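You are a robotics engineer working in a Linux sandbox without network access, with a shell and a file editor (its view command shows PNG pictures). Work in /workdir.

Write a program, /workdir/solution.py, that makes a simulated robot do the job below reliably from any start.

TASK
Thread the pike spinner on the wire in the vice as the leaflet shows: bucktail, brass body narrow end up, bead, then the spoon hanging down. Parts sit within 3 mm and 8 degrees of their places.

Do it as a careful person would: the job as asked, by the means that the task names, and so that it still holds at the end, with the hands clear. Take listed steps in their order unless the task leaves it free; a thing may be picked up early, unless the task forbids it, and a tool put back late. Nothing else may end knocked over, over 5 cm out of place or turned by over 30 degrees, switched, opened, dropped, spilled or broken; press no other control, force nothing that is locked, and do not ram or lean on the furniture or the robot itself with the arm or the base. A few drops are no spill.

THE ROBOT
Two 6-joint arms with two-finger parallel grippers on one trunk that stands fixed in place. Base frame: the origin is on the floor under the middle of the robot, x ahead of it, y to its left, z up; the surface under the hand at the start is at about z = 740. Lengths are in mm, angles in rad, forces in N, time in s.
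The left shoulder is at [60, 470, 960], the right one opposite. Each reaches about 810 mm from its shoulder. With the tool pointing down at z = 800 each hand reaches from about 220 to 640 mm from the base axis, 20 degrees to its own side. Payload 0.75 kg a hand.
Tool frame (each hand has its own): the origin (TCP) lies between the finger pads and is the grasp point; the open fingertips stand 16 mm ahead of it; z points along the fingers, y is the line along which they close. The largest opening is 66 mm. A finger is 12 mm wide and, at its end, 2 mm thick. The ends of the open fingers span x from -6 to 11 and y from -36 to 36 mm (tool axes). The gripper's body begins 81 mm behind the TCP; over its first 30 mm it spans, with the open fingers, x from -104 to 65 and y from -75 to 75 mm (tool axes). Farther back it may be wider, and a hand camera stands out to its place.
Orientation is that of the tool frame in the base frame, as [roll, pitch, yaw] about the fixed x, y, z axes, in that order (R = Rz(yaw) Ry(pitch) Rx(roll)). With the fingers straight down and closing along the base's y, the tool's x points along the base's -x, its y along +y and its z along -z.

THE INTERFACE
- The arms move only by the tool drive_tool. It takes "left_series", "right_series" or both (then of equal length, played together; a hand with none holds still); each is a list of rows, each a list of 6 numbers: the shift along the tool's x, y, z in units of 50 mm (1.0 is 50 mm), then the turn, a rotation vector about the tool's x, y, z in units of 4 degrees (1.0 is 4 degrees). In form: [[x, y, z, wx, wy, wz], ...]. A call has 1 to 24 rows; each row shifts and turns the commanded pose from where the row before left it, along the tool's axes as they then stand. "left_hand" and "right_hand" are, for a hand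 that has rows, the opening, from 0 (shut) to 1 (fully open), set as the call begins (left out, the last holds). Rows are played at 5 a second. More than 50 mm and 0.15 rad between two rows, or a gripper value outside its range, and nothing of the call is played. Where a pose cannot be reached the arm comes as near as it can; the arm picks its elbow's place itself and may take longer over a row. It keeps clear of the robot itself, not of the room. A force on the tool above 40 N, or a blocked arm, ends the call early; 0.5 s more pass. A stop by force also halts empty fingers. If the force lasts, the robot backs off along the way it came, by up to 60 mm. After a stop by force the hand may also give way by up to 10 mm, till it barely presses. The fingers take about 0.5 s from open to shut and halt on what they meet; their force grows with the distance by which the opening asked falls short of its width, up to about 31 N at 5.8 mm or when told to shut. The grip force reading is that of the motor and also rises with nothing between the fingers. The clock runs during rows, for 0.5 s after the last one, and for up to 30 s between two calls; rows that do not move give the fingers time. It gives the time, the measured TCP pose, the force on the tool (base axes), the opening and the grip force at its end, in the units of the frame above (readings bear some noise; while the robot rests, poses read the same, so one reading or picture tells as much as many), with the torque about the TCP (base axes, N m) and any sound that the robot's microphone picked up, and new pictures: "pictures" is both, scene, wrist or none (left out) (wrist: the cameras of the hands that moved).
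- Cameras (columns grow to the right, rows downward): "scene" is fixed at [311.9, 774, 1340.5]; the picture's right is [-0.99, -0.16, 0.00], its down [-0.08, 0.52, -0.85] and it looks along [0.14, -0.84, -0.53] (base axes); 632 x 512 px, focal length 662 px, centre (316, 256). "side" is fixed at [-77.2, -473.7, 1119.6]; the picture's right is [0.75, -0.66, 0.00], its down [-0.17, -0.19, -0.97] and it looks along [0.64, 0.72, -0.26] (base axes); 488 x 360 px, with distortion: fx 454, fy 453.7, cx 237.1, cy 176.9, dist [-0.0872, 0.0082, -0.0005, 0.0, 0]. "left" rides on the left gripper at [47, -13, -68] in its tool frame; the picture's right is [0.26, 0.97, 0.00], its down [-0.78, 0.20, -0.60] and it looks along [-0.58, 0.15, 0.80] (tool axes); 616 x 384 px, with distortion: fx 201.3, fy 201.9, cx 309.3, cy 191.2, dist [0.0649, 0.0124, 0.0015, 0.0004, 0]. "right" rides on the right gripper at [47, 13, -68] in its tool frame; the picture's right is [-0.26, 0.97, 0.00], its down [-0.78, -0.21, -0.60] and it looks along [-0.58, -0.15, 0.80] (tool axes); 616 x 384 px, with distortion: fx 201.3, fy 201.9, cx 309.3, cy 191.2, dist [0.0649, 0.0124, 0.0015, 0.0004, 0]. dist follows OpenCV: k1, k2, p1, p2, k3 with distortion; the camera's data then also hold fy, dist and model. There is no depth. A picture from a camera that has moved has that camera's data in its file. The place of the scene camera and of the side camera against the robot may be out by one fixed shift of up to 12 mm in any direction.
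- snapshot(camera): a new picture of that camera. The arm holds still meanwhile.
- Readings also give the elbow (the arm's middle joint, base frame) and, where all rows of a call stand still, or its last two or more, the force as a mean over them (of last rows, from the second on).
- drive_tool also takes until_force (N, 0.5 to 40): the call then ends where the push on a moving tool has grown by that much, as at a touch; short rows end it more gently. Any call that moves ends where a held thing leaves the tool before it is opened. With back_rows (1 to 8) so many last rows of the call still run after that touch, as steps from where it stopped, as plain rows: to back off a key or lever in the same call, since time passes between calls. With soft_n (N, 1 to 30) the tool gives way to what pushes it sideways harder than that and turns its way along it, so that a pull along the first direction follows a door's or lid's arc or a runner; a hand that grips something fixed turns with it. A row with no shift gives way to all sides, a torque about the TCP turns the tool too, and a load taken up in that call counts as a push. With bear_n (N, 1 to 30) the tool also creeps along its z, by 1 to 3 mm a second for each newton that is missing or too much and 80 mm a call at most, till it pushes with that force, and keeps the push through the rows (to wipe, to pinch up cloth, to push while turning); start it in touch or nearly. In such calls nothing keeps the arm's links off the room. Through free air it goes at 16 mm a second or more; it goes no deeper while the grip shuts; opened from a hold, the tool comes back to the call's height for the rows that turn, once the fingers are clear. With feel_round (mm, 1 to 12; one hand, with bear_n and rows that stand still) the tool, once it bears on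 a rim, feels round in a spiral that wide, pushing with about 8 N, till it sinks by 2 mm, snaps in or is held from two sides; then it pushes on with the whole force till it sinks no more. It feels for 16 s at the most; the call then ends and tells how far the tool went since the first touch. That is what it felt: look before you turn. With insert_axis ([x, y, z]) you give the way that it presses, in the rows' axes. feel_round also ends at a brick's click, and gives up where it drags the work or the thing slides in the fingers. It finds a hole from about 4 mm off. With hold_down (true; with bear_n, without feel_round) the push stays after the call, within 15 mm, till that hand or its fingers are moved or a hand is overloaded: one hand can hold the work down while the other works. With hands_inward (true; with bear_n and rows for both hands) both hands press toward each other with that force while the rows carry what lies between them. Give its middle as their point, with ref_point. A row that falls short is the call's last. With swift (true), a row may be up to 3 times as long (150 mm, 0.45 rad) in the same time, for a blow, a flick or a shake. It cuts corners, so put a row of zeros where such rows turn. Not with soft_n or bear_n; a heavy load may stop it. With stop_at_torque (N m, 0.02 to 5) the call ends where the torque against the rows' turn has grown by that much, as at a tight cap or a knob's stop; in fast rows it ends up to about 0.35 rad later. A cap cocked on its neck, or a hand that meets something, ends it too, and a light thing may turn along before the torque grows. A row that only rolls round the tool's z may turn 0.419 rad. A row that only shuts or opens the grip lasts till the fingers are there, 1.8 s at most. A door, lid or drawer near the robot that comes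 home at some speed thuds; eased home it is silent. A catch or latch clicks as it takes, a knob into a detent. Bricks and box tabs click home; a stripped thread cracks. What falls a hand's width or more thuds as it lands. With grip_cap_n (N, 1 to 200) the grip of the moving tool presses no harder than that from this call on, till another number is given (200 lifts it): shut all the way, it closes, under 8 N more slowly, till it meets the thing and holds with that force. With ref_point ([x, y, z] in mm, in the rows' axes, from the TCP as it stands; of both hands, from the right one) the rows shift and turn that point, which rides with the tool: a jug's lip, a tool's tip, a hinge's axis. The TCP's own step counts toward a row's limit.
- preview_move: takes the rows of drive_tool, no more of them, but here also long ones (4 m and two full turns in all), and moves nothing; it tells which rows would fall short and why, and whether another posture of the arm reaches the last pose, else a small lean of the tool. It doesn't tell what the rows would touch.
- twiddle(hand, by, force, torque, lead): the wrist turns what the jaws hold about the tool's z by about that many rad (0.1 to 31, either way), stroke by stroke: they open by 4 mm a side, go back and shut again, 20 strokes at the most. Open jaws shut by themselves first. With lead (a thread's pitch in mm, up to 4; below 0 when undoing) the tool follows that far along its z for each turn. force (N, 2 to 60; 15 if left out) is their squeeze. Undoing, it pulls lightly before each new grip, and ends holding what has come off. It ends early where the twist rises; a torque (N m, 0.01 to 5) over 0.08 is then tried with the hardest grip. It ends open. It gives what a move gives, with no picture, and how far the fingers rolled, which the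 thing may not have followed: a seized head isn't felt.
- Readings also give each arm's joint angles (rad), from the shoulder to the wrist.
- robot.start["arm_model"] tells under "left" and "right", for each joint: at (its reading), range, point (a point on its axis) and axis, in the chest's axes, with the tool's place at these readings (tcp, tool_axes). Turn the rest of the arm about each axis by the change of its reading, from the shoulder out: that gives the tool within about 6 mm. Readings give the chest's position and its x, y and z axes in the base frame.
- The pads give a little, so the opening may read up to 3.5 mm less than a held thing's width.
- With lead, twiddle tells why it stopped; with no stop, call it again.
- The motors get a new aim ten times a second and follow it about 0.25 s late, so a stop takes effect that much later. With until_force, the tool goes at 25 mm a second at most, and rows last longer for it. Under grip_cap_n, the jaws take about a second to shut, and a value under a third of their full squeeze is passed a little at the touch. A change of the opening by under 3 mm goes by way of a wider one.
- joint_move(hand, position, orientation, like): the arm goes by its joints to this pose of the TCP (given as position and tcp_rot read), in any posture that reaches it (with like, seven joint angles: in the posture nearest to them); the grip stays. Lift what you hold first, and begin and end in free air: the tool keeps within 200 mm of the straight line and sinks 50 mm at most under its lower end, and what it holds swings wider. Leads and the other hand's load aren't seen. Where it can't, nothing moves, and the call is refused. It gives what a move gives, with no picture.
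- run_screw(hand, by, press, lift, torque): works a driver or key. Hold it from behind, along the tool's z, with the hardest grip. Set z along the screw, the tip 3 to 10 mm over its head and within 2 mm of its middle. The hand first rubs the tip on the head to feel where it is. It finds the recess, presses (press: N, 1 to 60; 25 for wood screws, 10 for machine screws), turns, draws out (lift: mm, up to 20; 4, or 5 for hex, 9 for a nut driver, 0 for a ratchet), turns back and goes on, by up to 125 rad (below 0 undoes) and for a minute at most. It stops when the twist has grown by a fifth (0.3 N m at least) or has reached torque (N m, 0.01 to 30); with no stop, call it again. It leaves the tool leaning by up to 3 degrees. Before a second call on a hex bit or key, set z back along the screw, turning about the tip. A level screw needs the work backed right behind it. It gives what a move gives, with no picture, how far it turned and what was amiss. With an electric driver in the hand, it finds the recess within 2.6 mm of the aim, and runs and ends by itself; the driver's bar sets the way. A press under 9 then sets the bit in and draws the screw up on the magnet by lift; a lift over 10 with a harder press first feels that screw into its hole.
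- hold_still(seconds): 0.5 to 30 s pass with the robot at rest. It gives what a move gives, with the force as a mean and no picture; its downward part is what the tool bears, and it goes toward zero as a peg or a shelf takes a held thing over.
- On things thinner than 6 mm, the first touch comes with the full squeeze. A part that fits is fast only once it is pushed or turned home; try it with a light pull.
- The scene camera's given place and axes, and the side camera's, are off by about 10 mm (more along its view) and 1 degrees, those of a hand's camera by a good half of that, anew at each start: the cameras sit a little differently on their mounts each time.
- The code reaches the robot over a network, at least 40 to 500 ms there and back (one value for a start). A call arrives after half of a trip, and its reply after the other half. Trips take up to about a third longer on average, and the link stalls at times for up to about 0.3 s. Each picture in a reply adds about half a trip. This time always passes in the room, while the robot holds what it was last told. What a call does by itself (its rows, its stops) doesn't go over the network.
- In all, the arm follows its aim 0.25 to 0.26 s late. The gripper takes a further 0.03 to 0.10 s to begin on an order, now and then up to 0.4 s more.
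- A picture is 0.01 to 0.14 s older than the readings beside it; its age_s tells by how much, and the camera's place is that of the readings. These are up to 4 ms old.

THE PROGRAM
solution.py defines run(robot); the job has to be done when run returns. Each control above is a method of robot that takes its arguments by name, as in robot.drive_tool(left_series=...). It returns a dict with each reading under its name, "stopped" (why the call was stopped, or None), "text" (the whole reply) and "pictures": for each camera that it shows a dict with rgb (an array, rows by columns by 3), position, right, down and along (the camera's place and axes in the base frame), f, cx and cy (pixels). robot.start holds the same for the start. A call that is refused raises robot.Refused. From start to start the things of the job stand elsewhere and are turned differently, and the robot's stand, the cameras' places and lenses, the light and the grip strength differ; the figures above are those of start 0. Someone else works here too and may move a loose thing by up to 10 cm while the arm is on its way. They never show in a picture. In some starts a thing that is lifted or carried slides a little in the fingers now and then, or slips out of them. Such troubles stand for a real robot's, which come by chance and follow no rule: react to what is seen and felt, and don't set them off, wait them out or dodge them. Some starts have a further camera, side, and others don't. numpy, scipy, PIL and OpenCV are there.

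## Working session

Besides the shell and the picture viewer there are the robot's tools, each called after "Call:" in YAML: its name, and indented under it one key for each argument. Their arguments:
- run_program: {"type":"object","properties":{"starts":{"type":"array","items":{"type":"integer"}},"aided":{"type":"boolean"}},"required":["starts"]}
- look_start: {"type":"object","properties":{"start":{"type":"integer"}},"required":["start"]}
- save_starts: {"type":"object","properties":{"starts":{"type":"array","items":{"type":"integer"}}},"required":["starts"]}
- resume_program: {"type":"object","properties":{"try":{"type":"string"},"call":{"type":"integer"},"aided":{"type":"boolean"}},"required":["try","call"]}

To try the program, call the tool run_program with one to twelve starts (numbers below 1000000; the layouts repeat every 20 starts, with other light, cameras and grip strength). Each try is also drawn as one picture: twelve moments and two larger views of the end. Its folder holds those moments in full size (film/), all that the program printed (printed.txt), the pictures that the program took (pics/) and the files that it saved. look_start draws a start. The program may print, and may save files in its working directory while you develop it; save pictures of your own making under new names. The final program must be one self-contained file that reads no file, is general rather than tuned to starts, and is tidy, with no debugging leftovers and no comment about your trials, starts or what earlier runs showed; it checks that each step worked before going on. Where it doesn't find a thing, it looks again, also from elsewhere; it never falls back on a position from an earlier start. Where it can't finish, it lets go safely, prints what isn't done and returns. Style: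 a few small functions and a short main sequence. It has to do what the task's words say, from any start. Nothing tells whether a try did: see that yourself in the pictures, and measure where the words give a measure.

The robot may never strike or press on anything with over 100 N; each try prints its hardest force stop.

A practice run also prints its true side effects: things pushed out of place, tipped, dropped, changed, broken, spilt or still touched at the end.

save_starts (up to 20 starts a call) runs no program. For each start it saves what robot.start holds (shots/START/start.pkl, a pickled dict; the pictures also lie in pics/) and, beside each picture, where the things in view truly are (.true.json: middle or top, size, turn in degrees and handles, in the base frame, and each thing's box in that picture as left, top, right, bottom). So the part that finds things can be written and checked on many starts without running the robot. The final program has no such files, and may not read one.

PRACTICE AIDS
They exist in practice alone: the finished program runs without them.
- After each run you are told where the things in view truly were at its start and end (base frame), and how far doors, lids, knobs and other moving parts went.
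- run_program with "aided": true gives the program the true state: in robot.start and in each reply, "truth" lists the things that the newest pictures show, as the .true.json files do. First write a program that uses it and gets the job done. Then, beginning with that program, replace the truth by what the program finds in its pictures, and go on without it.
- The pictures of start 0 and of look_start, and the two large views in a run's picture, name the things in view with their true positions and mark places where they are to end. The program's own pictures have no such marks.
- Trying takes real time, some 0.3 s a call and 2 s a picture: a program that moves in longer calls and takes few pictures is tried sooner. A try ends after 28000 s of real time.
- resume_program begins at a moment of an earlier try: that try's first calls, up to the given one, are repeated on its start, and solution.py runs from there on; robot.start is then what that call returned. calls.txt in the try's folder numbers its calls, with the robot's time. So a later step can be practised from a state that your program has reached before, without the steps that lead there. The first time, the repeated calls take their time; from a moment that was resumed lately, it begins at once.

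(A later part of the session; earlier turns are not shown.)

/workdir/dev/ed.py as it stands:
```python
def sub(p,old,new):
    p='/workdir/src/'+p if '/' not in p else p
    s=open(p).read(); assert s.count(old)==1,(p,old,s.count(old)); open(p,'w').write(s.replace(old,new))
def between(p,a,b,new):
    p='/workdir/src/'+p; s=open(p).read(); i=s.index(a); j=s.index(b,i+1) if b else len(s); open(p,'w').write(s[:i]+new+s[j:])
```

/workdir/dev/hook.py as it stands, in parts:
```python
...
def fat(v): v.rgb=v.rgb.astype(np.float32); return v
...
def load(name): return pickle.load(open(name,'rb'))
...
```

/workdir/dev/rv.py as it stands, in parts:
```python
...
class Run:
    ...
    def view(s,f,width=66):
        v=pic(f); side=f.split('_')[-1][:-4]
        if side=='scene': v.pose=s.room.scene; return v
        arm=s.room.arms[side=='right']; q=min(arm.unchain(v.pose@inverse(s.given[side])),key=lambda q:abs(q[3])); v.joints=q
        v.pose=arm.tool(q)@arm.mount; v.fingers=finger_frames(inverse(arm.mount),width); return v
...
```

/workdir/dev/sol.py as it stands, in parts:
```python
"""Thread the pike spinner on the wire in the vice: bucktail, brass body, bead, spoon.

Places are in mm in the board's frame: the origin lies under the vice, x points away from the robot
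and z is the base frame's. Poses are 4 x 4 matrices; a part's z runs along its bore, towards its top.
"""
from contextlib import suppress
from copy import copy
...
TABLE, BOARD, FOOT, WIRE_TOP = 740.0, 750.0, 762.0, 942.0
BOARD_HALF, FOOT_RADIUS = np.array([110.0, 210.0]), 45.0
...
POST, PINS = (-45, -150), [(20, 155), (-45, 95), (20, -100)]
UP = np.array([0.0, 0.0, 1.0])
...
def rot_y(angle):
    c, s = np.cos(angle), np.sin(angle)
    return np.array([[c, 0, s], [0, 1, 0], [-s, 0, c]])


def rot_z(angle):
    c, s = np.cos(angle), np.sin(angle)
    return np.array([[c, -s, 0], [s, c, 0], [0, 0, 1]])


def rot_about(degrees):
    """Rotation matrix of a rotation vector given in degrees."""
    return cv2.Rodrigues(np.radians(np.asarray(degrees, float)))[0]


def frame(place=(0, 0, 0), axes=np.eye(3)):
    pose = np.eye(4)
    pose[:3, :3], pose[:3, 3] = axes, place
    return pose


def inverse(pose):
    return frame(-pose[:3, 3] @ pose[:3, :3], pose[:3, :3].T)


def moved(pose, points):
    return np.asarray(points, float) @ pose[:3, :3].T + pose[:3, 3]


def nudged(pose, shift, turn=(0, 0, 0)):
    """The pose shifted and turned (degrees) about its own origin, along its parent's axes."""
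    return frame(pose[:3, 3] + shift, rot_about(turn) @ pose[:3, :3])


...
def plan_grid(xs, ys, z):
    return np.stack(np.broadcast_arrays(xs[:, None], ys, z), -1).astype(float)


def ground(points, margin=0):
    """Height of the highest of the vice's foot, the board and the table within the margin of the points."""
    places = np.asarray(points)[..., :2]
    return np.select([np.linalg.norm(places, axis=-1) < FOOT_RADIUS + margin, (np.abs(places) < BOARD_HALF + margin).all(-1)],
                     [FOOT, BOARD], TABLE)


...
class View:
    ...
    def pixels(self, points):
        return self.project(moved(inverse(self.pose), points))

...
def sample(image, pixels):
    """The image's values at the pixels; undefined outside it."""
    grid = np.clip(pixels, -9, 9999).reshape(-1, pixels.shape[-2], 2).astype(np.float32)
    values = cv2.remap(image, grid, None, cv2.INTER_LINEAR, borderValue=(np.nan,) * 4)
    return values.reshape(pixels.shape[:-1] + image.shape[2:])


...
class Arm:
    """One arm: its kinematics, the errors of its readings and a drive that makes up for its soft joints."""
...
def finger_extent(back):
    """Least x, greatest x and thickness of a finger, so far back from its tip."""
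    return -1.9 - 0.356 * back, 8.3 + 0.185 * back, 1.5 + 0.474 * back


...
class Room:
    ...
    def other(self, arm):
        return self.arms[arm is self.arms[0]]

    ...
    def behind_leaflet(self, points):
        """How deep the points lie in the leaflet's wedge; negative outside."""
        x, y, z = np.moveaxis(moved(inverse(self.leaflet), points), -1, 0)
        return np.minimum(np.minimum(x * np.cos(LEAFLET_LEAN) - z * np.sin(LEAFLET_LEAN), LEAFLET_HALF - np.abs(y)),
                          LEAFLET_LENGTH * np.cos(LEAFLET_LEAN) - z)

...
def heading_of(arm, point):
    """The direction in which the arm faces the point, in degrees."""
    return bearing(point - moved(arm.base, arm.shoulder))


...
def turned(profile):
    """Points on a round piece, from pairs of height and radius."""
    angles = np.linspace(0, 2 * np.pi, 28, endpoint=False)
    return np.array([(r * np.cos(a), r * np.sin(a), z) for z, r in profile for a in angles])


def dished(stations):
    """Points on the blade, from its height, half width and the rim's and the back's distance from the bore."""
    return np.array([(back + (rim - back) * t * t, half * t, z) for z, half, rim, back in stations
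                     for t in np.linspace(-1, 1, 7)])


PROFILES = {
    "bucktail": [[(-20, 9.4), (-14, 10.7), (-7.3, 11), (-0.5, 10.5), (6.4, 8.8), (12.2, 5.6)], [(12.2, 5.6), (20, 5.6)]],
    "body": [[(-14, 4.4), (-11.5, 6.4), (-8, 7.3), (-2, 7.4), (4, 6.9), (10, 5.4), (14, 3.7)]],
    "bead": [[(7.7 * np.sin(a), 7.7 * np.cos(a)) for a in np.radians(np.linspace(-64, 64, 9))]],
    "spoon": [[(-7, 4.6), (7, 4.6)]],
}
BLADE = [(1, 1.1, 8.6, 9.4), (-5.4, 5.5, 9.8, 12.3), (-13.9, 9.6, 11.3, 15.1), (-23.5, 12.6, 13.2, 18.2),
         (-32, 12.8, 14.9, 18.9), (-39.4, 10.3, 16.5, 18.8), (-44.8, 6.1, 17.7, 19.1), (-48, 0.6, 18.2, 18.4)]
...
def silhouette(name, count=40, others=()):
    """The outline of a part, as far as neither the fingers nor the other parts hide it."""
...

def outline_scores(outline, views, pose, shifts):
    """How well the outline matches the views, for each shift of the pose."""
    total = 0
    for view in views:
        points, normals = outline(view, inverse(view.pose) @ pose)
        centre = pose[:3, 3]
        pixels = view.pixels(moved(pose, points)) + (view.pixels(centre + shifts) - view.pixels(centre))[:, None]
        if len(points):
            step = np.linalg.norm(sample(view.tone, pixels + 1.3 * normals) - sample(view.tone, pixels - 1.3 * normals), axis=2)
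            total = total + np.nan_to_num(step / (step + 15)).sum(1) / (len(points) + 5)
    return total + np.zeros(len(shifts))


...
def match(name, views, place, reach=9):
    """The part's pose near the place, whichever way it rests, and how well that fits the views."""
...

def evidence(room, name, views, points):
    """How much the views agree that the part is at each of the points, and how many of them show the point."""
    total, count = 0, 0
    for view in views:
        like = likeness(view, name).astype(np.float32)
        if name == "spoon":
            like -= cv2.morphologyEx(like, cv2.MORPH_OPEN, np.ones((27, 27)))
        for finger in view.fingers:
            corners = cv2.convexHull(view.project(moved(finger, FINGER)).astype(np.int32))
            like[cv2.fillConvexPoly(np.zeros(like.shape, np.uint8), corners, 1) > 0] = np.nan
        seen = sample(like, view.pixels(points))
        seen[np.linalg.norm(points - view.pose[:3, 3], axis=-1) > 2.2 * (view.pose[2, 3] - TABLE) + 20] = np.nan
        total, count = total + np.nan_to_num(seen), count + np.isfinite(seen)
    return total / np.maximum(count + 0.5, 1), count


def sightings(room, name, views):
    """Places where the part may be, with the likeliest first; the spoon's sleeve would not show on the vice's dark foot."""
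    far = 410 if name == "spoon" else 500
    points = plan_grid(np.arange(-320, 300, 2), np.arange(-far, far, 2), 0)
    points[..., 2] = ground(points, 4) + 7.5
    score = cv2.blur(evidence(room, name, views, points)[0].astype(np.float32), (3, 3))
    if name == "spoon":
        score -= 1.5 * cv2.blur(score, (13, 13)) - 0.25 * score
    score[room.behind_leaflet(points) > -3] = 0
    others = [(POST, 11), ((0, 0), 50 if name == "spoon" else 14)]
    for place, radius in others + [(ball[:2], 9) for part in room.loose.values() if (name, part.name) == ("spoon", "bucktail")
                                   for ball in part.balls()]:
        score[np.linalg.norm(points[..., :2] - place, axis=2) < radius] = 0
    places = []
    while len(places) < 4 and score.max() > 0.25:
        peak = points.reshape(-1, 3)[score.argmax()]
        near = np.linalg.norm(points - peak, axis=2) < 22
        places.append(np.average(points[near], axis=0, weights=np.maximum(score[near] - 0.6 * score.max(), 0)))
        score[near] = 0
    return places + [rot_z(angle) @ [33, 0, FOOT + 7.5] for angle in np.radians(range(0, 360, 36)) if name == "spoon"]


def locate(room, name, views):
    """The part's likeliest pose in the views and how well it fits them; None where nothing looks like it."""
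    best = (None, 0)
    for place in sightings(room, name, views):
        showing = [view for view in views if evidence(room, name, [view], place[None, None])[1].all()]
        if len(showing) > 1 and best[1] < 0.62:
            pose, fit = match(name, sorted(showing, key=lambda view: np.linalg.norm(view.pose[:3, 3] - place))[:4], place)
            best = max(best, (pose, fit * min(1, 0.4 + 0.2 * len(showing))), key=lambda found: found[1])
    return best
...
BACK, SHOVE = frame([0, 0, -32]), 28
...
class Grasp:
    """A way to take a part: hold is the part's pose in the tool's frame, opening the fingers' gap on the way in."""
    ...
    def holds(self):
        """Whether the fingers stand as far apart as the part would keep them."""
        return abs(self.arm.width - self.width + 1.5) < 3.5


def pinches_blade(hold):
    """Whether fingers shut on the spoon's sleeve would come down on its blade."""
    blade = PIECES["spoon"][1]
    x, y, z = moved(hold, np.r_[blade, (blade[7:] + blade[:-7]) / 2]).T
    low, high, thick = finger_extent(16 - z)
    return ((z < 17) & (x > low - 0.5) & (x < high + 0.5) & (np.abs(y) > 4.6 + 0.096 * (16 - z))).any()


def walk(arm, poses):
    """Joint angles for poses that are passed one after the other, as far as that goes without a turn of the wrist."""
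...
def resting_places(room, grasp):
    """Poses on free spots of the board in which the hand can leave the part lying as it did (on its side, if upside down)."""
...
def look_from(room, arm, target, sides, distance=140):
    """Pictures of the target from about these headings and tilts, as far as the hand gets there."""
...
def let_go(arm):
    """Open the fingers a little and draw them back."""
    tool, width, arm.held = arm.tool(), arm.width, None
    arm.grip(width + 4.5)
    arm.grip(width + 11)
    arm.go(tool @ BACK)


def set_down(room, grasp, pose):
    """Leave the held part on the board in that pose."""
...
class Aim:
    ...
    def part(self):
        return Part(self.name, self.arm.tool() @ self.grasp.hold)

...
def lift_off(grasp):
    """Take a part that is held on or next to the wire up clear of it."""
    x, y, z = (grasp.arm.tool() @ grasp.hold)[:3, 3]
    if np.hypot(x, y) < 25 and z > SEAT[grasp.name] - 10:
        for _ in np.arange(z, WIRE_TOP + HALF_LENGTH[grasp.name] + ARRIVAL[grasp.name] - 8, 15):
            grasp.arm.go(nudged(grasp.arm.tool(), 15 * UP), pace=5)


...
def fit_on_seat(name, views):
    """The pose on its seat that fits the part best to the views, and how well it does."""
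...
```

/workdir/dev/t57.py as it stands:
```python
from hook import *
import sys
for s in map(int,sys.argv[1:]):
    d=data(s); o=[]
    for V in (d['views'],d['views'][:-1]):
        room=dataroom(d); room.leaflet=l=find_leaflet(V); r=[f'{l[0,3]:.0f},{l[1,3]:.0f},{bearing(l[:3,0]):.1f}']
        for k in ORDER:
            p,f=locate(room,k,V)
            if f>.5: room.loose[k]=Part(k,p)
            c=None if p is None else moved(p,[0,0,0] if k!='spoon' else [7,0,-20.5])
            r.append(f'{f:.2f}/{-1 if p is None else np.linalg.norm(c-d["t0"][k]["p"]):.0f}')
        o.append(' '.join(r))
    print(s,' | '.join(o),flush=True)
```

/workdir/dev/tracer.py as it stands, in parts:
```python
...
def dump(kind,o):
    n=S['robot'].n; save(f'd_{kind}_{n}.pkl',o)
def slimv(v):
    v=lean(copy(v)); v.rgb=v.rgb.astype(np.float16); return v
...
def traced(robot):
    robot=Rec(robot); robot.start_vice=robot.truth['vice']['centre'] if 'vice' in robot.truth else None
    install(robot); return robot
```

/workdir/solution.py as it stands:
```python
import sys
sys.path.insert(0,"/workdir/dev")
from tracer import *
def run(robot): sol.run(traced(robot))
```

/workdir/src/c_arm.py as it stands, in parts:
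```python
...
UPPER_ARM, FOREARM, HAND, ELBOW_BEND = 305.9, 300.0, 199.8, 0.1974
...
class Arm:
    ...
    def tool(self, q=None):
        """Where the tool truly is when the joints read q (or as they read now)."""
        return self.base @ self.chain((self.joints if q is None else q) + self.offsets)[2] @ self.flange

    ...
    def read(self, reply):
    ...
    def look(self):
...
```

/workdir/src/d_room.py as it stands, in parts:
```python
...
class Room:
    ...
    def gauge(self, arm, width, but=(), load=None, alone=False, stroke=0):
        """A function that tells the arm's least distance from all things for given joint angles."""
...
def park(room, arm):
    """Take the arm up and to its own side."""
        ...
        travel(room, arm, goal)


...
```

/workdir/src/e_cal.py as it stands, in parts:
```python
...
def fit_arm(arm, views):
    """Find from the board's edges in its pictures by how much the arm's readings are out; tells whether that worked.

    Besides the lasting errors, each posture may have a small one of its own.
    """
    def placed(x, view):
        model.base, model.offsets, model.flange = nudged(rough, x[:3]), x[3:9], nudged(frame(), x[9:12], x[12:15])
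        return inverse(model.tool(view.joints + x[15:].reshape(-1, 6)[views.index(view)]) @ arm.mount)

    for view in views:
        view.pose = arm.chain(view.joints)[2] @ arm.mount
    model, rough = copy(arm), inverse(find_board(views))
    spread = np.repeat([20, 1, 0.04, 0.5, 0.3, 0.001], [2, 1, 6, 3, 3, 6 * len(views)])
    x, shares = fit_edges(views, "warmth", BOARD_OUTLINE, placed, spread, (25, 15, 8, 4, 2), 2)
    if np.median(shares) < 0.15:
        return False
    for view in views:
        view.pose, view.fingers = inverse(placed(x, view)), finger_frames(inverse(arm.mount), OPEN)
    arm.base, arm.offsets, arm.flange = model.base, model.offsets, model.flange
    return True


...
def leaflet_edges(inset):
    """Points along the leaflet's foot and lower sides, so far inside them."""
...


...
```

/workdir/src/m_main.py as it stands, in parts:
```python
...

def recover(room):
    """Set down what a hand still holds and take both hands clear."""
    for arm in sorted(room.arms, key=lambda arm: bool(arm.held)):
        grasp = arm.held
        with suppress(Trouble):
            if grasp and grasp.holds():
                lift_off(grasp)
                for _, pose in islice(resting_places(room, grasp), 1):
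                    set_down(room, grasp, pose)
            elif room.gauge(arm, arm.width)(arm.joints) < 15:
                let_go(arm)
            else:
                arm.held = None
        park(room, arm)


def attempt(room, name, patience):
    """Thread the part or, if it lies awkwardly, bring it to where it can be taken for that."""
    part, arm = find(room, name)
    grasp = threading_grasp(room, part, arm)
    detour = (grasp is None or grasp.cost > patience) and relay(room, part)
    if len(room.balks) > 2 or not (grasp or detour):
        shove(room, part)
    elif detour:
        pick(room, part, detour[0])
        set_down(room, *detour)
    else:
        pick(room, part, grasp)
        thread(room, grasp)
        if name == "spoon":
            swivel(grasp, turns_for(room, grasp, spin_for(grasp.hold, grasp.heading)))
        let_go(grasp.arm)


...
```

```bash
cd /workdir/dev && python3 - <<'E'
from ed import *
sub('e_cal.py','np.median(shares) < 0.15','np.median(shares) < 0.3')
between('m_main.py','def recover(','def attempt(','''def put_back(room, grasp):
    """Leave the held part on the first free spot of the board that the hand gets to."""
    lift_off(grasp)
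    for _, pose in islice(resting_places(room, grasp), 6):
        with suppress(Trouble):
            set_down(room, grasp, pose)
        if not (grasp.arm.held and grasp.holds()):
            return


def recover(room):
    """Set down what a hand still holds and take both hands clear."""
    for arm in sorted(room.arms, key=lambda arm: bool(arm.held)):
        with suppress(Trouble):
            if arm.held and arm.held.holds():
                put_back(room, arm.held)
            elif room.gauge(arm, arm.width)(arm.joints) < 15:
                let_go(arm)
        arm.held = None
        park(room, arm)


''')
E
cd .. && cat build.sh && ./build.sh && python3 - <<'E'
import ast,re,collections
src=open('/workdir/solution.py').read(); t=ast.parse(src)
names=collections.Counter(n.id for n in ast.walk(t) if isinstance(n,ast.Name) and isinstance(n.ctx,ast.Load))
attrs=collections.Counter(n.attr for n in ast.walk(t) if isinstance(n,ast.Attribute) and isinstance(n.ctx,ast.Load))
for n in ast.walk(t):
    if isinstance(n,(ast.FunctionDef,ast.ClassDef)) and not names[n.name] and not attrs[n.name] and not n.name.startswith('__'): print('unused def',n.name)
    if isinstance(n,(ast.Import,ast.ImportFrom)):
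        for a in n.names:
            if not names[a.asname or a.name]: print('unused import',a.name)
    if isinstance(n,ast.Attribute) and isinstance(n.ctx,ast.Store) and not attrs[n.attr]: print('unused attr',n.attr,n.lineno)
for n in t.body:
    if isinstance(n,ast.Assign):
        for m in ast.walk(n):
            if isinstance(m,ast.Name) and isinstance(m.ctx,ast.Store) and not names[m.id]: print('unused const',m.id)
for f in ast.walk(t):
    if isinstance(f,ast.FunctionDef):
        loads={m.id for m in ast.walk(f) if isinstance(m,ast.Name) and isinstance(m.ctx,ast.Load)}
        for m in ast.walk(f):
            if isinstance(m,ast.Name) and isinstance(m.ctx,ast.Store) and m.id not in loads and m.id!='_': print('unused local',f.name,m.id)
        for a in f.args.args:
            if a.arg not in loads and a.arg not in('_','self'): print('unused arg',f.name,a.arg)
        if f.end_lineno-f.lineno>26: print('long',f.name,f.end_lineno-f.lineno)
L=src.split('\n'); print(len(L),'lines;',sum(len(l)>120 for l in L),'over 120;',max(map(len,L)))
print([i for i in range(len(L)-2) if not L[i] and not L[i+1] and not L[i+2]])
print([ (i+1,L[i][:30]) for i in range(2,len(L)) if re.match(r'(def |class |# ----)',L[i]) and (L[i-1] or L[i-2]) and not L[i-2].startswith('# ---')])
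for i,l in enumerate(L):
    if len(l)>120: print(i+1,len(l),l.strip()[:175])
E
```

```text
#!/bin/bash
# usage: build.sh [exp.py]  -> dev/sol.py (library); solution.py = wrapper running the experiment, or the plain program
cd /workdir; cat src/[a-z]_*.py > dev/sol.py
if [ -z "$1" ]; then cp dev/sol.py solution.py; else
printf 'import sys\nsys.path.insert(0,"/workdir/dev")\n' > solution.py; cat "$1" >> solution.py; fi
unused def run
long fit_edges 28
unused arg evidence room
unused local pinches_blade thick
1695 lines; 26 over 120; 142
[]
[(882, '# ----------------------------')]
108 126 return np.select([np.linalg.norm(places, axis=-1) < FOOT_RADIUS + margin, (np.abs(places) < BOARD_HALF + margin).all(-1)],
238 126 axes = [[-0.256 * self.sign, 0.9666, 0], [-0.777, -0.2055 * self.sign, -0.5955], [-0.576, -0.1525 * self.sign, 0.803]]
285 128 upper, fore, hand = np.array([elbow - self.shoulder, wrist - elbow, HAND * tool[:3, 2]]) @ rot_z(self.sign * q[0])[:, 0]
629 128 inner, outer = (leaflet_edges(d) @ poses[:, :3, :3].transpose(0, 2, 1) + poses[:, None, :3, 3] for d in (inset, -inset))
670 121 "bucktail": [[(-20, 9.4), (-14, 10.7), (-7.3, 11), (-0.5, 10.5), (6.4, 8.8), (12.2, 5.6)], [(12.2, 5.6), (20, 5.6)]],
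677 129 PIECES = {name: [turned(each) for each in profiles] + [dished(BLADE)] * (name == "spoon") for name, profiles in PROFILES.items()}
775 128 step = np.linalg.norm(sample(view.tone, pixels + 1.3 * normals) - sample(view.tone, pixels - 1.3 * normals), axis=2)
801 122 pose = frame([*place[:2], floor + height], rot_z(heading) @ rot_y(np.radians(tilt)) @ rot_z(np.radians(roll)))
806 123 if len(tried) < 4 and all(pose[:3, 2] @ other[:3, 2] < 0.9 or pose[:3, 0] @ other[:3, 0] < 0.8 for other in tried):
821 124 board = sample(view.rgb, view.pixels(plan_grid(np.arange(-100, 101, 5), np.arange(-200, 201, 5), BOARD))).reshape(-1, 3)
852 124 """Places where the part may be, with the likeliest first; the spoon's sleeve would not show on the vice's dark foot."""
861 126 for place, radius in others + [(ball[:2], 9) for part in room.loose.values() if (name, part.name) == ("spoon", "bucktail")
879 122 pose, fit = match(name, sorted(showing, key=lambda view: np.linalg.norm(view.pose[:3, 3] - place))[:4], place)
889 124 SPOTS = sorted(product((-72, -30, 15), (-165, -120, -75, 75, 120, 165)), key=lambda spot: spot[0] + abs(abs(spot[1]) - 115))
1026 126 """Poses on free spots of the board in which the hand can leave the part lying as it did (on its side, if upside down)."""
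1059 125 """Ways to push the part towards open ground: the cost, the arm, the fingers' gap, the direction and the tool's poses."""
1074 126 tools = [nudged(first, ahead * way + up * UP) for ahead, up in ((0, 35), (0, 0), (SHOVE + 4, 0), (SHOVE - 4, 35))]
1110 121 """For each direction, how clearly the view shows the bead's bore along it; negative where it should and does not."""
1144 135 views = look_from(room, arm, target, [(heading_of(arm, target) + turn, tilt) for turn, tilt in ((-40, 38), (40, 38), (0, 12))])
1178 121 shift = shifts[(outline_scores(outline, [view], part.pose, shifts) - 0.01 * np.linalg.norm(shifts, axis=1)).argmax()]
1310 125 ridge = np.minimum(*(np.linalg.norm(strip[:, 20:-20] - beside, axis=2) for beside in (strip[:, 4:-36], strip[:, 36:-4])))
1341 122 shift = shifts[(fingers + 0.7 * cv2.dilate(part, np.ones((13, 13))).ravel() - 0.0005 * (shifts ** 2).sum(1)).argmax()]
1355 128 guess = nudged(hold, depth * sight * [1, 0, 1] - [0, hold[1, 3], 0], [0, tilt, 0]) @ frame(axes=rot_about([0, 0, roll]))
1356 125 scores = outline_scores(outline, views, tool @ guess, slides @ tool[:3, :3].T) - (tilt / 60) ** 2 - (roll / 150) ** 2
1514 142 points, normals = silhouette(part.name, 30, [other for other in parts if other is not part])(view, inverse(view.pose) @ part.pose)
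1573 132 grasp = Grasp(spoon, arm, inverse(frame(2 * UP - axes @ [3.2, 0, 11], axes)), 9.2, 26, abs(askew) / 8 + abs(tilt - 60) / 15)
```

```bash
cd /workdir/dev && cp sol.py /tmp/sol_before.py && python3 - <<'E'
from ed import *
sub('a_base.py','''"""Thread the pike spinner on the wire in the vice: bucktail, brass body, bead, spoon.

''','''"""Thread the pike spinner on the wire in the vice: bucktail, brass body, bead, spoon.

Both arms are first calibrated against the board. Each part is then found, picked up and led over the
wire's tip under the eyes of both hand cameras, and looked at on its seat before the next one follows.

''')
sub('a_base.py','''    return np.select([np.linalg.norm(places, axis=-1) < FOOT_RADIUS + margin, (np.abs(places) < BOARD_HALF + margin).all(-1)],
                     [FOOT, BOARD], TABLE)
''','''    on_foot = np.linalg.norm(places, axis=-1) < FOOT_RADIUS + margin
    on_board = (np.abs(places) < BOARD_HALF + margin).all(-1)
    return np.select([on_foot, on_board], [FOOT, BOARD], TABLE)
''')
sub('c_arm.py','''        axes = [[-0.256 * self.sign, 0.9666, 0], [-0.777, -0.2055 * self.sign, -0.5955], [-0.576, -0.1525 * self.sign, 0.803]]
''','''        axes = [[-0.256 * self.sign, 0.9666, 0],
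                [-0.777, -0.2055 * self.sign, -0.5955],
                [-0.576, -0.1525 * self.sign, 0.803]]
''')
sub('c_arm.py','''        upper, fore, hand = np.array([elbow - self.shoulder, wrist - elbow, HAND * tool[:3, 2]]) @ rot_z(self.sign * q[0])[:, 0]
''','''        outward = rot_z(self.sign * q[0])[:, 0]
        upper, fore, hand = np.array([elbow - self.shoulder, wrist - elbow, HAND * tool[:3, 2]]) @ outward
''')
sub('e_cal.py','''        inner, outer = (leaflet_edges(d) @ poses[:, :3, :3].transpose(0, 2, 1) + poses[:, None, :3, 3] for d in (inset, -inset))
''','''        inner, outer = (leaflet_edges(depth) @ poses[:, :3, :3].transpose(0, 2, 1) + poses[:, None, :3, 3]
                        for depth in (inset, -inset))
''')
sub('f_part.py','''    "bucktail": [[(-20, 9.4), (-14, 10.7), (-7.3, 11), (-0.5, 10.5), (6.4, 8.8), (12.2, 5.6)], [(12.2, 5.6), (20, 5.6)]],
''','''    "bucktail": [[(-20, 9.4), (-14, 10.7), (-7.3, 11), (-0.5, 10.5), (6.4, 8.8), (12.2, 5.6)],
                 [(12.2, 5.6), (20, 5.6)]],
''')
sub('f_part.py','''PIECES = {name: [turned(each) for each in profiles] + [dished(BLADE)] * (name == "spoon") for name, profiles in PROFILES.items()}
''','''PIECES = {name: [turned(each) for each in profiles] + [dished(BLADE)] * (name == "spoon")
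          for name, profiles in PROFILES.items()}
''')
sub('f_part.py','''            step = np.linalg.norm(sample(view.tone, pixels + 1.3 * normals) - sample(view.tone, pixels - 1.3 * normals), axis=2)
''','''            outside, inside = (sample(view.tone, pixels + offset * normals) for offset in (1.3, -1.3))
            step = np.linalg.norm(outside - inside, axis=2)
''')
sub('f_part.py','''            pose = frame([*place[:2], floor + height], rot_z(heading) @ rot_y(np.radians(tilt)) @ rot_z(np.radians(roll)))
''','''            axes = rot_z(heading) @ rot_y(np.radians(tilt)) @ rot_z(np.radians(roll))
            pose = frame([*place[:2], floor + height], axes)
''')
sub('f_part.py','''        if len(tried) < 4 and all(pose[:3, 2] @ other[:3, 2] < 0.9 or pose[:3, 0] @ other[:3, 0] < 0.8 for other in tried):
''','''        distinct = all(pose[:3, 2] @ other[:3, 2] < 0.9 or pose[:3, 0] @ other[:3, 0] < 0.8 for other in tried)
        if distinct and len(tried) < 4:
''')
sub('g_find.py','''    board = sample(view.rgb, view.pixels(plan_grid(np.arange(-100, 101, 5), np.arange(-200, 201, 5), BOARD))).reshape(-1, 3)
''','''    spots = plan_grid(np.arange(-100, 101, 5), np.arange(-200, 201, 5), BOARD)
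    board = sample(view.rgb, view.pixels(spots)).reshape(-1, 3)
''')
sub('g_find.py','def evidence(room, name, views, points):','def evidence(name, views, points):')
between('g_find.py','def sightings(','def locate(','''def spoon_decoys(room):
    """Places and radii of the dark things that look like the spoon's sleeve: the vice's foot and the bucktail's head."""
    balls = room.loose["bucktail"].balls() if "bucktail" in room.loose else []
    return [((0, 0), FOOT_RADIUS + 5)] + [(ball[:2], 9) for ball in balls]


def sightings(room, name, views):
    """Places where the part may be, the likeliest first; the spoon may also lie unseen on the vice's foot."""
    far = 410 if name == "spoon" else 500
    points = plan_grid(np.arange(-320, 300, 2), np.arange(-far, far, 2), 0)
    points[..., 2] = ground(points, 4) + 7.5
    score = cv2.blur(evidence(name, views, points)[0].astype(np.float32), (3, 3))
    if name == "spoon":
        score -= 1.5 * cv2.blur(score, (13, 13)) - 0.25 * score
    score[room.behind_leaflet(points) > -3] = 0
    for place, radius in [(POST, 11), ((0, 0), 14)] + spoon_decoys(room) * (name == "spoon"):
        score[np.linalg.norm(points[..., :2] - place, axis=2) < radius] = 0
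    places = []
    while len(places) < 4 and score.max() > 0.25:
        peak = points.reshape(-1, 3)[score.argmax()]
        near = np.linalg.norm(points - peak, axis=2) < 22
        places.append(np.average(points[near], axis=0, weights=np.maximum(score[near] - 0.6 * score.max(), 0)))
        score[near] = 0
    if name == "spoon":
        places += [rot_z(angle) @ [33, 0, FOOT + 7.5] for angle in np.radians(range(0, 360, 36))]
    return places


''')
sub('g_find.py',"""Places and radii of the dark things that look like the spoon's sleeve: the vice's foot and the bucktail's head.""","""Places and radii of things as dark as the spoon's sleeve: the vice's foot and the bucktail's head.""")
sub('g_find.py','evidence(room, name, [view], place','evidence(name, [view], place')
sub('g_find.py','''            pose, fit = match(name, sorted(showing, key=lambda view: np.linalg.norm(view.pose[:3, 3] - place))[:4], place)
''','''            showing.sort(key=lambda view: np.linalg.norm(view.pose[:3, 3] - place))
            pose, fit = match(name, showing[:4], place)
''')
s=open('/workdir/src/g_find.py').read().rstrip('\n')+'\n\n\n'; open('/workdir/src/g_find.py','w').write(s)
sub('h_plan.py','''SPOTS = sorted(product((-72, -30, 15), (-165, -120, -75, 75, 120, 165)), key=lambda spot: spot[0] + abs(abs(spot[1]) - 115))
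''','''# Places on the board where a part can be set down, the handiest first.
SPOTS = sorted(product((-72, -30, 15), (-165, -120, -75, 75, 120, 165)),
               key=lambda spot: spot[0] + abs(abs(spot[1]) - 115))
''')
sub('h_plan.py','low, high, thick = finger_extent(16 - z)','low, high, _ = finger_extent(16 - z)')
sub('h_plan.py','Poses on free spots of the board in which the hand can leave the part lying as it did (on its side, if upside down).','Poses on free spots in which the hand can leave the part as it lay (on its side, if it stood upside down).')
sub('h_plan.py',"Ways to push the part towards open ground: the cost, the arm, the fingers' gap, the direction and the tool's poses.","Ways to push the part towards open ground: cost, arm, the fingers' gap, direction and the tool's poses.")
sub('h_plan.py','''            tools = [nudged(first, ahead * way + up * UP) for ahead, up in ((0, 35), (0, 0), (SHOVE + 4, 0), (SHOVE - 4, 35))]
''','''            tools = [nudged(first, ahead * way + up * UP)
                     for ahead, up in ((0, 35), (0, 0), (SHOVE + 4, 0), (SHOVE - 4, 35))]
''')
sub('i_pick.py',"For each direction, how clearly the view shows the bead's bore along it; negative where it should and does not.","For each direction, how clearly the view shows the bead's bore along it; negative where it fails to.")
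sub('i_pick.py','''        views = look_from(room, arm, target, [(heading_of(arm, target) + turn, tilt) for turn, tilt in ((-40, 38), (40, 38), (0, 12))])
''','''        facing = heading_of(arm, target)
        views = look_from(room, arm, target, [(facing - 40, 38), (facing + 40, 38), (facing, 12)])
''')
sub('i_pick.py','''    shift = shifts[(outline_scores(outline, [view], part.pose, shifts) - 0.01 * np.linalg.norm(shifts, axis=1)).argmax()]
''','''    scores = outline_scores(outline, [view], part.pose, shifts) - 0.01 * np.linalg.norm(shifts, axis=1)
    shift = shifts[scores.argmax()]
''')
sub('j_wire.py','''    ridge = np.minimum(*(np.linalg.norm(strip[:, 20:-20] - beside, axis=2) for beside in (strip[:, 4:-36], strip[:, 36:-4])))
''','''    middle, flanks = strip[:, 20:-20], (strip[:, 4:-36], strip[:, 36:-4])
    ridge = np.minimum(*(np.linalg.norm(middle - flank, axis=2) for flank in flanks))
''')
sub('j_wire.py','''    shift = shifts[(fingers + 0.7 * cv2.dilate(part, np.ones((13, 13))).ravel() - 0.0005 * (shifts ** 2).sum(1)).argmax()]
''','''    scores = fingers + 0.7 * cv2.dilate(part, np.ones((13, 13))).ravel() - 0.0005 * (shifts ** 2).sum(1)
    shift = shifts[scores.argmax()]
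''')
sub('j_wire.py','''        guess = nudged(hold, depth * sight * [1, 0, 1] - [0, hold[1, 3], 0], [0, tilt, 0]) @ frame(axes=rot_about([0, 0, roll]))
        scores = outline_scores(outline, views, tool @ guess, slides @ tool[:3, :3].T) - (tilt / 60) ** 2 - (roll / 150) ** 2
''','''        centred = depth * sight * [1, 0, 1] - [0, hold[1, 3], 0]
        guess = nudged(hold, centred, [0, tilt, 0]) @ frame(axes=rot_about([0, 0, roll]))
        scores = outline_scores(outline, views, tool @ guess, slides @ tool[:3, :3].T)
        scores -= (tilt / 60) ** 2 + (roll / 150) ** 2
''')
sub('l_turn.py','''            points, normals = silhouette(part.name, 30, [other for other in parts if other is not part])(view, inverse(view.pose) @ part.pose)
''','''            others = [other for other in parts if other is not part]
            points, normals = silhouette(part.name, 30, others)(view, inverse(view.pose) @ part.pose)
''')
sub('l_turn.py','''        grasp = Grasp(spoon, arm, inverse(frame(2 * UP - axes @ [3.2, 0, 11], axes)), 9.2, 26, abs(askew) / 8 + abs(tilt - 60) / 15)
''','''        hold = inverse(frame(2 * UP - axes @ [3.2, 0, 11], axes))
        grasp = Grasp(spoon, arm, hold, 9.2, 26, abs(askew) / 8 + abs(tilt - 60) / 15)
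''')
sub('f_part.py','''        distinct = all(pose[:3, 2] @ other[:3, 2] < 0.9 or pose[:3, 0] @ other[:3, 0] < 0.8 for other in tried)
        if distinct and len(tried) < 4:
''','''        if len(tried) < 4 and all(differ(pose, other) for other in tried):
''')
sub('f_part.py','''def outline_scores(''','''def differ(pose, other):
    return pose[:3, 2] @ other[:3, 2] < 0.9 or pose[:3, 0] @ other[:3, 0] < 0.8


def outline_scores(''')
E
cd .. && ./build.sh && awk 'length>120{print FILENAME": "FNR}' solution.py; python3 -c "import solution" && cd dev && bash par.sh t57.py | cut -d'|' -f2 | head -8; python3 t21.py 044_start57/d_hold_148.pkl >/dev/null && python3 t35.py 044_start57/d_hold_148 044_start61/d_hold_342 | grep fit; python3 -c "
from hook import *
for f in ['044_start57/d_hold_148','044_start61/d_hold_342']: print(load('/workdir/runs/'+f+'.pkl')[4][0][:3,3])
n,V,o,t=load('/workdir/runs/044_start57/d_seat_469.pkl'); print(fit_on_seat(n,[fat(v) for v in V])[1],o[1])"
```

```text
 170,13,-3.5 0.87/1 0.93/1 1.00/0 0.79/2
 168,-3,9.0 0.98/0 0.86/1 0.87/1 0.89/2
 156,23,-1.0 0.97/0 0.89/1 0.98/0 0.92/1
 157,7,2.0 0.93/1 0.91/1 0.85/1 0.87/1
 150,-10,-4.5 0.91/0 0.99/0 0.87/1 0.84/1
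 157,-10,-4.5 0.87/1 0.78/4 0.91/0 0.76/1
 157,3,6.5 0.92/0 0.86/1 0.87/1 0.91/1
 156,-23,-2.0 0.86/1 0.80/1 0.95/1 0.85/2
   fit [1.55 0.22 4.77] 0.87 [ 0.09 -1.11  0.23]
   fit [ 5.8   0.03 10.7 ] 0.8 [-0.33 -0.17  0.5 ]
[1.55 0.22 4.77]
[ 5.8   0.03 10.7 ]
0.9100621600621601 0.9157692307692308
```

```bash
cd /workdir && ./build.sh && head -20 solution.py && grep -n "open(\|pickle\|truth\|print(" solution.py; cp solution.py dev/plain_v2.py
```

```text
"""Thread the pike spinner on the wire in the vice: bucktail, brass body, bead, spoon.

Both arms are first calibrated against the board. Each part is then found, picked up and led over the
wire's tip under the eyes of both hand cameras, and looked at on its seat before the next one follows.

Places are in mm in the board's frame: the origin lies under the vice, x points away from the robot
and z is the base frame's. Poses are 4 x 4 matrices; a part's z runs along its bore, towards its top.
"""
from contextlib import suppress
from copy import copy
from functools import cached_property
from itertools import islice, product, takewhile

import cv2
import numpy as np
from scipy.ndimage import gaussian_filter1d
from scipy.optimize import least_squares
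from scipy.spatial import ConvexHull
from scipy.spatial.transform import Rotation

1692:            print(f"Trying again: {trouble}.")
1713:            print(f"Trying again: {trouble}.")
1727:        print("The spinner is threaded.")
1729:        print(f"Not done: {', '.join(steps)}; {trouble}.")
```

Call:
run_program:
  starts: [112,113,114,115,116,117,118,119,120,121,122,123]

```text
start 112: the program ran to its end; ended at 783 s after 377 calls; force stops 0; side effects: none; picture: runs/046_start112/film.png
truly, at the start (base frame, mm): yellow bucktail middle [377.0, -17.0, 760.0], turned -71.0 degrees; brass spinner body middle [486.0, 105.0, 764.0], turned 155.0 degrees; red bead middle [425.0, -91.0, 757.0], turned -97.0 degrees; spinner spoon middle [455.0, 57.0, 758.0], turned 132.0 degrees; spinner vice middle [520.0, -50.0, 846.0], turned -90.0 degrees; spinner board middle [520.0, -50.0, 779.0], turned -90.0 degrees
truly, at the end (base frame, mm): yellow bucktail middle [520.0, -49.0, 832.0], turned -13.0 degrees; brass spinner body middle [520.0, -49.0, 866.0], turned 95.0 degrees; red bead middle [520.0, -49.0, 887.0], turned -53.0 degrees; spinner spoon middle [520.0, -54.0, 880.0], turned -90.0 degrees
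The spinner is threaded.

start 113: the program ran to its end; ended at 725 s after 352 calls; force stops 0; side effects: none; picture: runs/046_start113/film.png
truly, at the start (base frame, mm): yellow bucktail middle [514.0, -72.0, 770.0], turned 14.0 degrees; brass spinner body middle [541.0, 218.0, 754.0], turned -138.0 degrees; red bead middle [452.0, 23.0, 747.0], turned -11.0 degrees; spinner spoon middle [488.0, -251.0, 744.0], turned 59.0 degrees; spinner vice middle [570.0, 0.0, 846.0], turned -90.0 degrees; spinner board middle [570.0, 0.0, 779.0], turned -90.0 degrees
truly, at the end (base frame, mm): yellow bucktail middle [569.0, 0.0, 832.0], turned 55.0 degrees; brass spinner body middle [569.0, 1.0, 866.0], turned -119.0 degrees; red bead middle [570.0, 1.0, 887.0], turned -76.0 degrees; spinner spoon middle [570.0, -4.0, 880.0], turned -91.0 degrees
Trying again: the fingers do not get round the bead.
Trying again: the fingers do not get round the bead.
The spinner is threaded.

start 114: the program ran to its end; ended at 672 s after 341 calls; force stops 0; side effects: none; picture: runs/046_start114/film.png
truly, at the start (base frame, mm): yellow bucktail middle [501.0, 201.0, 770.0], turned -64.0 degrees; brass spinner body middle [375.0, 78.0, 754.0], turned -80.0 degrees; red bead middle [610.0, 60.0, 757.0], turned 5.0 degrees; spinner spoon middle [416.0, 28.0, 750.0], turned -178.0 degrees; spinner vice middle [520.0, 50.0, 846.0], turned -90.0 degrees; spinner board middle [520.0, 50.0, 779.0], turned -90.0 degrees
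truly, at the end (base frame, mm): yellow bucktail middle [520.0, 52.0, 832.0], turned -92.0 degrees; brass spinner body middle [520.0, 52.0, 866.0], turned -57.0 degrees; red bead middle [520.0, 52.0, 887.0], turned 11.0 degrees; spinner spoon middle [520.0, 47.0, 880.0], turned -92.0 degrees
The spinner is threaded.

start 115: the program ran to its end; ended at 767 s after 379 calls; force stops 0; side effects: none; picture: runs/046_start115/film.png
truly, at the start (base frame, mm): yellow bucktail middle [477.0, 146.0, 771.0], turned -89.0 degrees; brass spinner body middle [443.0, 246.0, 764.0], turned 17.0 degrees; red bead middle [416.0, 29.0, 757.0], turned 115.0 degrees; spinner spoon middle [549.0, 133.0, 758.0], turned -157.0 degrees; spinner vice middle [520.0, 50.0, 846.0], turned -90.0 degrees; spinner board middle [520.0, 50.0, 779.0], turned -90.0 degrees
truly, at the end (base frame, mm): yellow bucktail middle [515.0, 54.0, 832.0], turned 2.0 degrees; brass spinner body middle [515.0, 54.0, 866.0], turned -116.0 degrees; red bead middle [515.0, 54.0, 887.0], turned 148.0 degrees; spinner spoon middle [515.0, 51.0, 880.0], turned -86.0 degrees
Trying again: the bucktail stuck on a pin of the board.
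The spinner is threaded.

start 116: the program ran to its end; ended at 508 s after 259 calls; force stops 0; side effects: none; picture: runs/046_start116/film.png
truly, at the start (base frame, mm): yellow bucktail middle [505.0, 261.0, 750.0], turned -174.0 degrees; brass spinner body middle [575.0, 116.0, 764.0], turned -12.0 degrees; red bead middle [589.0, -218.0, 747.0], turned -11.0 degrees; spinner spoon middle [457.0, -145.0, 751.0], turned -172.0 degrees; spinner vice middle [570.0, 0.0, 846.0], turned -90.0 degrees; spinner board middle [570.0, 0.0, 779.0], turned -90.0 degrees
truly, at the end (base frame, mm): yellow bucktail middle [569.0, 1.0, 832.0], turned -12.0 degrees; brass spinner body middle [569.0, 1.0, 866.0], turned -47.0 degrees; red bead middle [589.0, -218.0, 747.0], turned -11.0 degrees; spinner spoon middle [457.0, -145.0, 751.0], turned -171.0 degrees
Trying again: the fingers do not get round the bead.
Trying again: the fingers do not get round the bead.
Trying again: the fingers do not get round the bead.
Not done: threading the bead, threading the spoon, turning the blade to the right; the bead lies where no hand can take it.

start 117: the program ran to its end; ended at 832 s after 385 calls; force stops 0; side effects: none; picture: runs/046_start117/film.png
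truly, at the start (base frame, mm): yellow bucktail middle [566.0, 226.0, 770.0], turned -46.0 degrees; brass spinner body middle [560.0, 158.0, 764.0], turned 7.0 degrees; red bead middle [500.0, -21.0, 747.0], turned 70.0 degrees; spinner spoon middle [490.0, -152.0, 748.0], turned -98.0 degrees; spinner vice middle [620.0, 50.0, 846.0], turned -90.0 degrees; spinner board middle [620.0, 50.0, 779.0], turned -90.0 degrees
truly, at the end (base frame, mm): yellow bucktail middle [621.0, 51.0, 832.0], turned -22.0 degrees; brass spinner body middle [620.0, 52.0, 866.0], turned 40.0 degrees; red bead middle [620.0, 52.0, 887.0], turned 30.0 degrees; spinner spoon middle [620.0, 47.0, 880.0], turned -90.0 degrees
The spinner is threaded.

start 118: the program ran to its end; ended at 758 s after 405 calls; force stops 0; side effects: none; picture: runs/046_start118/film.png
truly, at the start (base frame, mm): yellow bucktail middle [658.0, -175.0, 749.0], turned -74.0 degrees; brass spinner body middle [513.0, -254.0, 764.0], turned 141.0 degrees; red bead middle [498.0, 183.0, 748.0], turned -161.0 degrees; spinner spoon middle [544.0, -205.0, 758.0], turned -170.0 degrees; spinner vice middle [520.0, -50.0, 846.0], turned -90.0 degrees; spinner board middle [520.0, -50.0, 779.0], turned -90.0 degrees
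truly, at the end (base frame, mm): yellow bucktail middle [521.0, -52.0, 832.0], turned 171.0 degrees; brass spinner body middle [520.0, -51.0, 866.0], turned 63.0 degrees; red bead middle [520.0, -51.0, 887.0], turned 117.0 degrees; spinner spoon middle [521.0, -55.0, 880.0], turned -88.0 degrees
The spinner is threaded.

start 119: the program ran to its end; ended at 714 s after 357 calls; force stops 0; side effects: none; picture: runs/046_start119/film.png
truly, at the start (base frame, mm): yellow bucktail middle [414.0, 153.0, 770.0], turned 146.0 degrees; brass spinner body middle [451.0, -58.0, 764.0], turned 53.0 degrees; red bead middle [592.0, 318.0, 757.0], turned 7.0 degrees; spinner spoon middle [387.0, -25.0, 744.0], turned -48.0 degrees; spinner vice middle [520.0, 150.0, 846.0], turned -90.0 degrees; spinner board middle [520.0, 150.0, 779.0], turned -90.0 degrees; pike spinner leaflet middle [774.0, 162.0, 873.0], turned -90.0 degrees
truly, at the end (base frame, mm): yellow bucktail middle [520.0, 151.0, 832.0], turned 140.0 degrees; brass spinner body middle [520.0, 151.0, 866.0], turned -6.0 degrees; red bead middle [520.0, 151.0, 887.0], turned 4.0 degrees; spinner spoon middle [521.0, 147.0, 880.0], turned -89.0 degrees; spinner vice middle [520.0, 151.0, 846.0], turned -90.0 degrees
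The spinner is threaded.

start 120: the program ran to its end; ended at 735 s after 363 calls; force stops 0; side effects: none; picture: runs/046_start120/film.png
truly, at the start (base frame, mm): yellow bucktail middle [379.0, 71.0, 760.0], turned -82.0 degrees; brass spinner body middle [423.0, -58.0, 764.0], turned 108.0 degrees; red bead middle [569.0, 209.0, 757.0], turned 145.0 degrees; spinner spoon middle [436.0, -15.0, 758.0], turned 155.0 degrees; spinner vice middle [520.0, 50.0, 846.0], turned -90.0 degrees; spinner board middle [520.0, 50.0, 779.0], turned -90.0 degrees
truly, at the end (base frame, mm): yellow bucktail middle [519.0, 51.0, 832.0], turned -136.0 degrees; brass spinner body middle [519.0, 50.0, 866.0], turned 159.0 degrees; red bead middle [520.0, 51.0, 887.0], turned 149.0 degrees; spinner spoon middle [520.0, 46.0, 880.0], turned -87.0 degrees
Trying again: the fingers do not get round the spoon.
The spinner is threaded.

start 121: the program ran to its end; ended at 816 s after 396 calls; force stops 0; side effects: none; picture: runs/046_start121/film.png
truly, at the start (base frame, mm): yellow bucktail middle [556.0, 71.0, 770.0], turned 35.0 degrees; brass spinner body middle [512.0, 268.0, 764.0], turned 98.0 degrees; red bead middle [495.0, -107.0, 747.0], turned -162.0 degrees; spinner spoon middle [464.0, -45.0, 758.0], turned -137.0 degrees; spinner vice middle [520.0, 150.0, 846.0], turned -90.0 degrees; spinner board middle [520.0, 150.0, 779.0], turned -90.0 degrees
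truly, at the end (base frame, mm): yellow bucktail middle [520.0, 151.0, 832.0], turned -36.0 degrees; brass spinner body middle [520.0, 151.0, 866.0], turned 63.0 degrees; red bead middle [519.0, 151.0, 887.0], turned 161.0 degrees; spinner spoon middle [520.0, 146.0, 880.0], turned -89.0 degrees
The spinner is threaded.

start 122: the program ran to its end; ended at 684 s after 359 calls; force stops 0; side effects: none; picture: runs/046_start122/film.png
truly, at the start (base frame, mm): yellow bucktail middle [564.0, 146.0, 770.0], turned 33.0 degrees; brass spinner body middle [552.0, -152.0, 764.0], turned -128.0 degrees; red bead middle [461.0, 198.0, 757.0], turned -77.0 degrees; spinner spoon middle [438.0, -109.0, 758.0], turned 32.0 degrees; spinner vice middle [520.0, 50.0, 846.0], turned -90.0 degrees; spinner board middle [520.0, 50.0, 779.0], turned -90.0 degrees
truly, at the end (base frame, mm): yellow bucktail middle [519.0, 50.0, 832.0], turned 67.0 degrees; brass spinner body middle [520.0, 49.0, 866.0], turned -151.0 degrees; red bead middle [520.0, 50.0, 887.0], turned -161.0 degrees; spinner spoon middle [520.0, 46.0, 880.0], turned -90.0 degrees
Trying again: the fingers do not get round the bead.
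The spinner is threaded.

start 123: the program ran to its end; ended at 633 s after 286 calls; force stops 0; side effects: none; picture: runs/046_start123/film.png
truly, at the start (base frame, mm): yellow bucktail middle [429.0, -101.0, 770.0], turned 26.0 degrees; brass spinner body middle [430.0, -150.0, 764.0], turned -8.0 degrees; red bead middle [611.0, 155.0, 757.0], turned -137.0 degrees; spinner spoon middle [378.0, -58.0, 744.0], turned 147.0 degrees; spinner vice middle [520.0, -50.0, 846.0], turned -90.0 degrees; spinner board middle [520.0, -50.0, 779.0], turned -90.0 degrees
truly, at the end (base frame, mm): yellow bucktail middle [520.0, -50.0, 832.0], turned 92.0 degrees; brass spinner body middle [520.0, -50.0, 866.0], turned 97.0 degrees; red bead middle [521.0, -50.0, 887.0], turned -122.0 degrees; spinner spoon middle [521.0, -55.0, 880.0], turned -90.0 degrees
The spinner is threaded.
```

```bash
cd /workdir && cat > dev/x10.py <<'E'
from tracer import *
def run(robot):
    robot=traced(robot)
    go=getattr(Arm.go,'orig',Arm.go)
    def g(arm,pose,within=1.0,tries=1,pace=10):
        if tries<4: return go(arm,pose,within,tries,pace)
        for k in range(tries):
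            s=go(arm,pose,within,1,pace)
            if np.linalg.norm(s)<within and k==0: break
            L('   go',k,'short',s.round(1),'tool',(s@arm.tool()[:3,:3]).round(1),'F',np.round(arm.force),'tip',moved(arm.tool(),[3.2,0,16]).round(1),'z',arm.tool()[:3,2].round(2),'y',arm.tool()[:3,1].round(2),'w',arm.width)
            if np.linalg.norm(s)<within: break
        if np.linalg.norm(s)>3: dump('short',(slimv(arm.look()),arm.tool(),pose,arm.width))
        return s
    g.orig=go; Arm.go=g
    sol.run(robot)
E
./build.sh dev/x10.py
```

```text
(no output)
```

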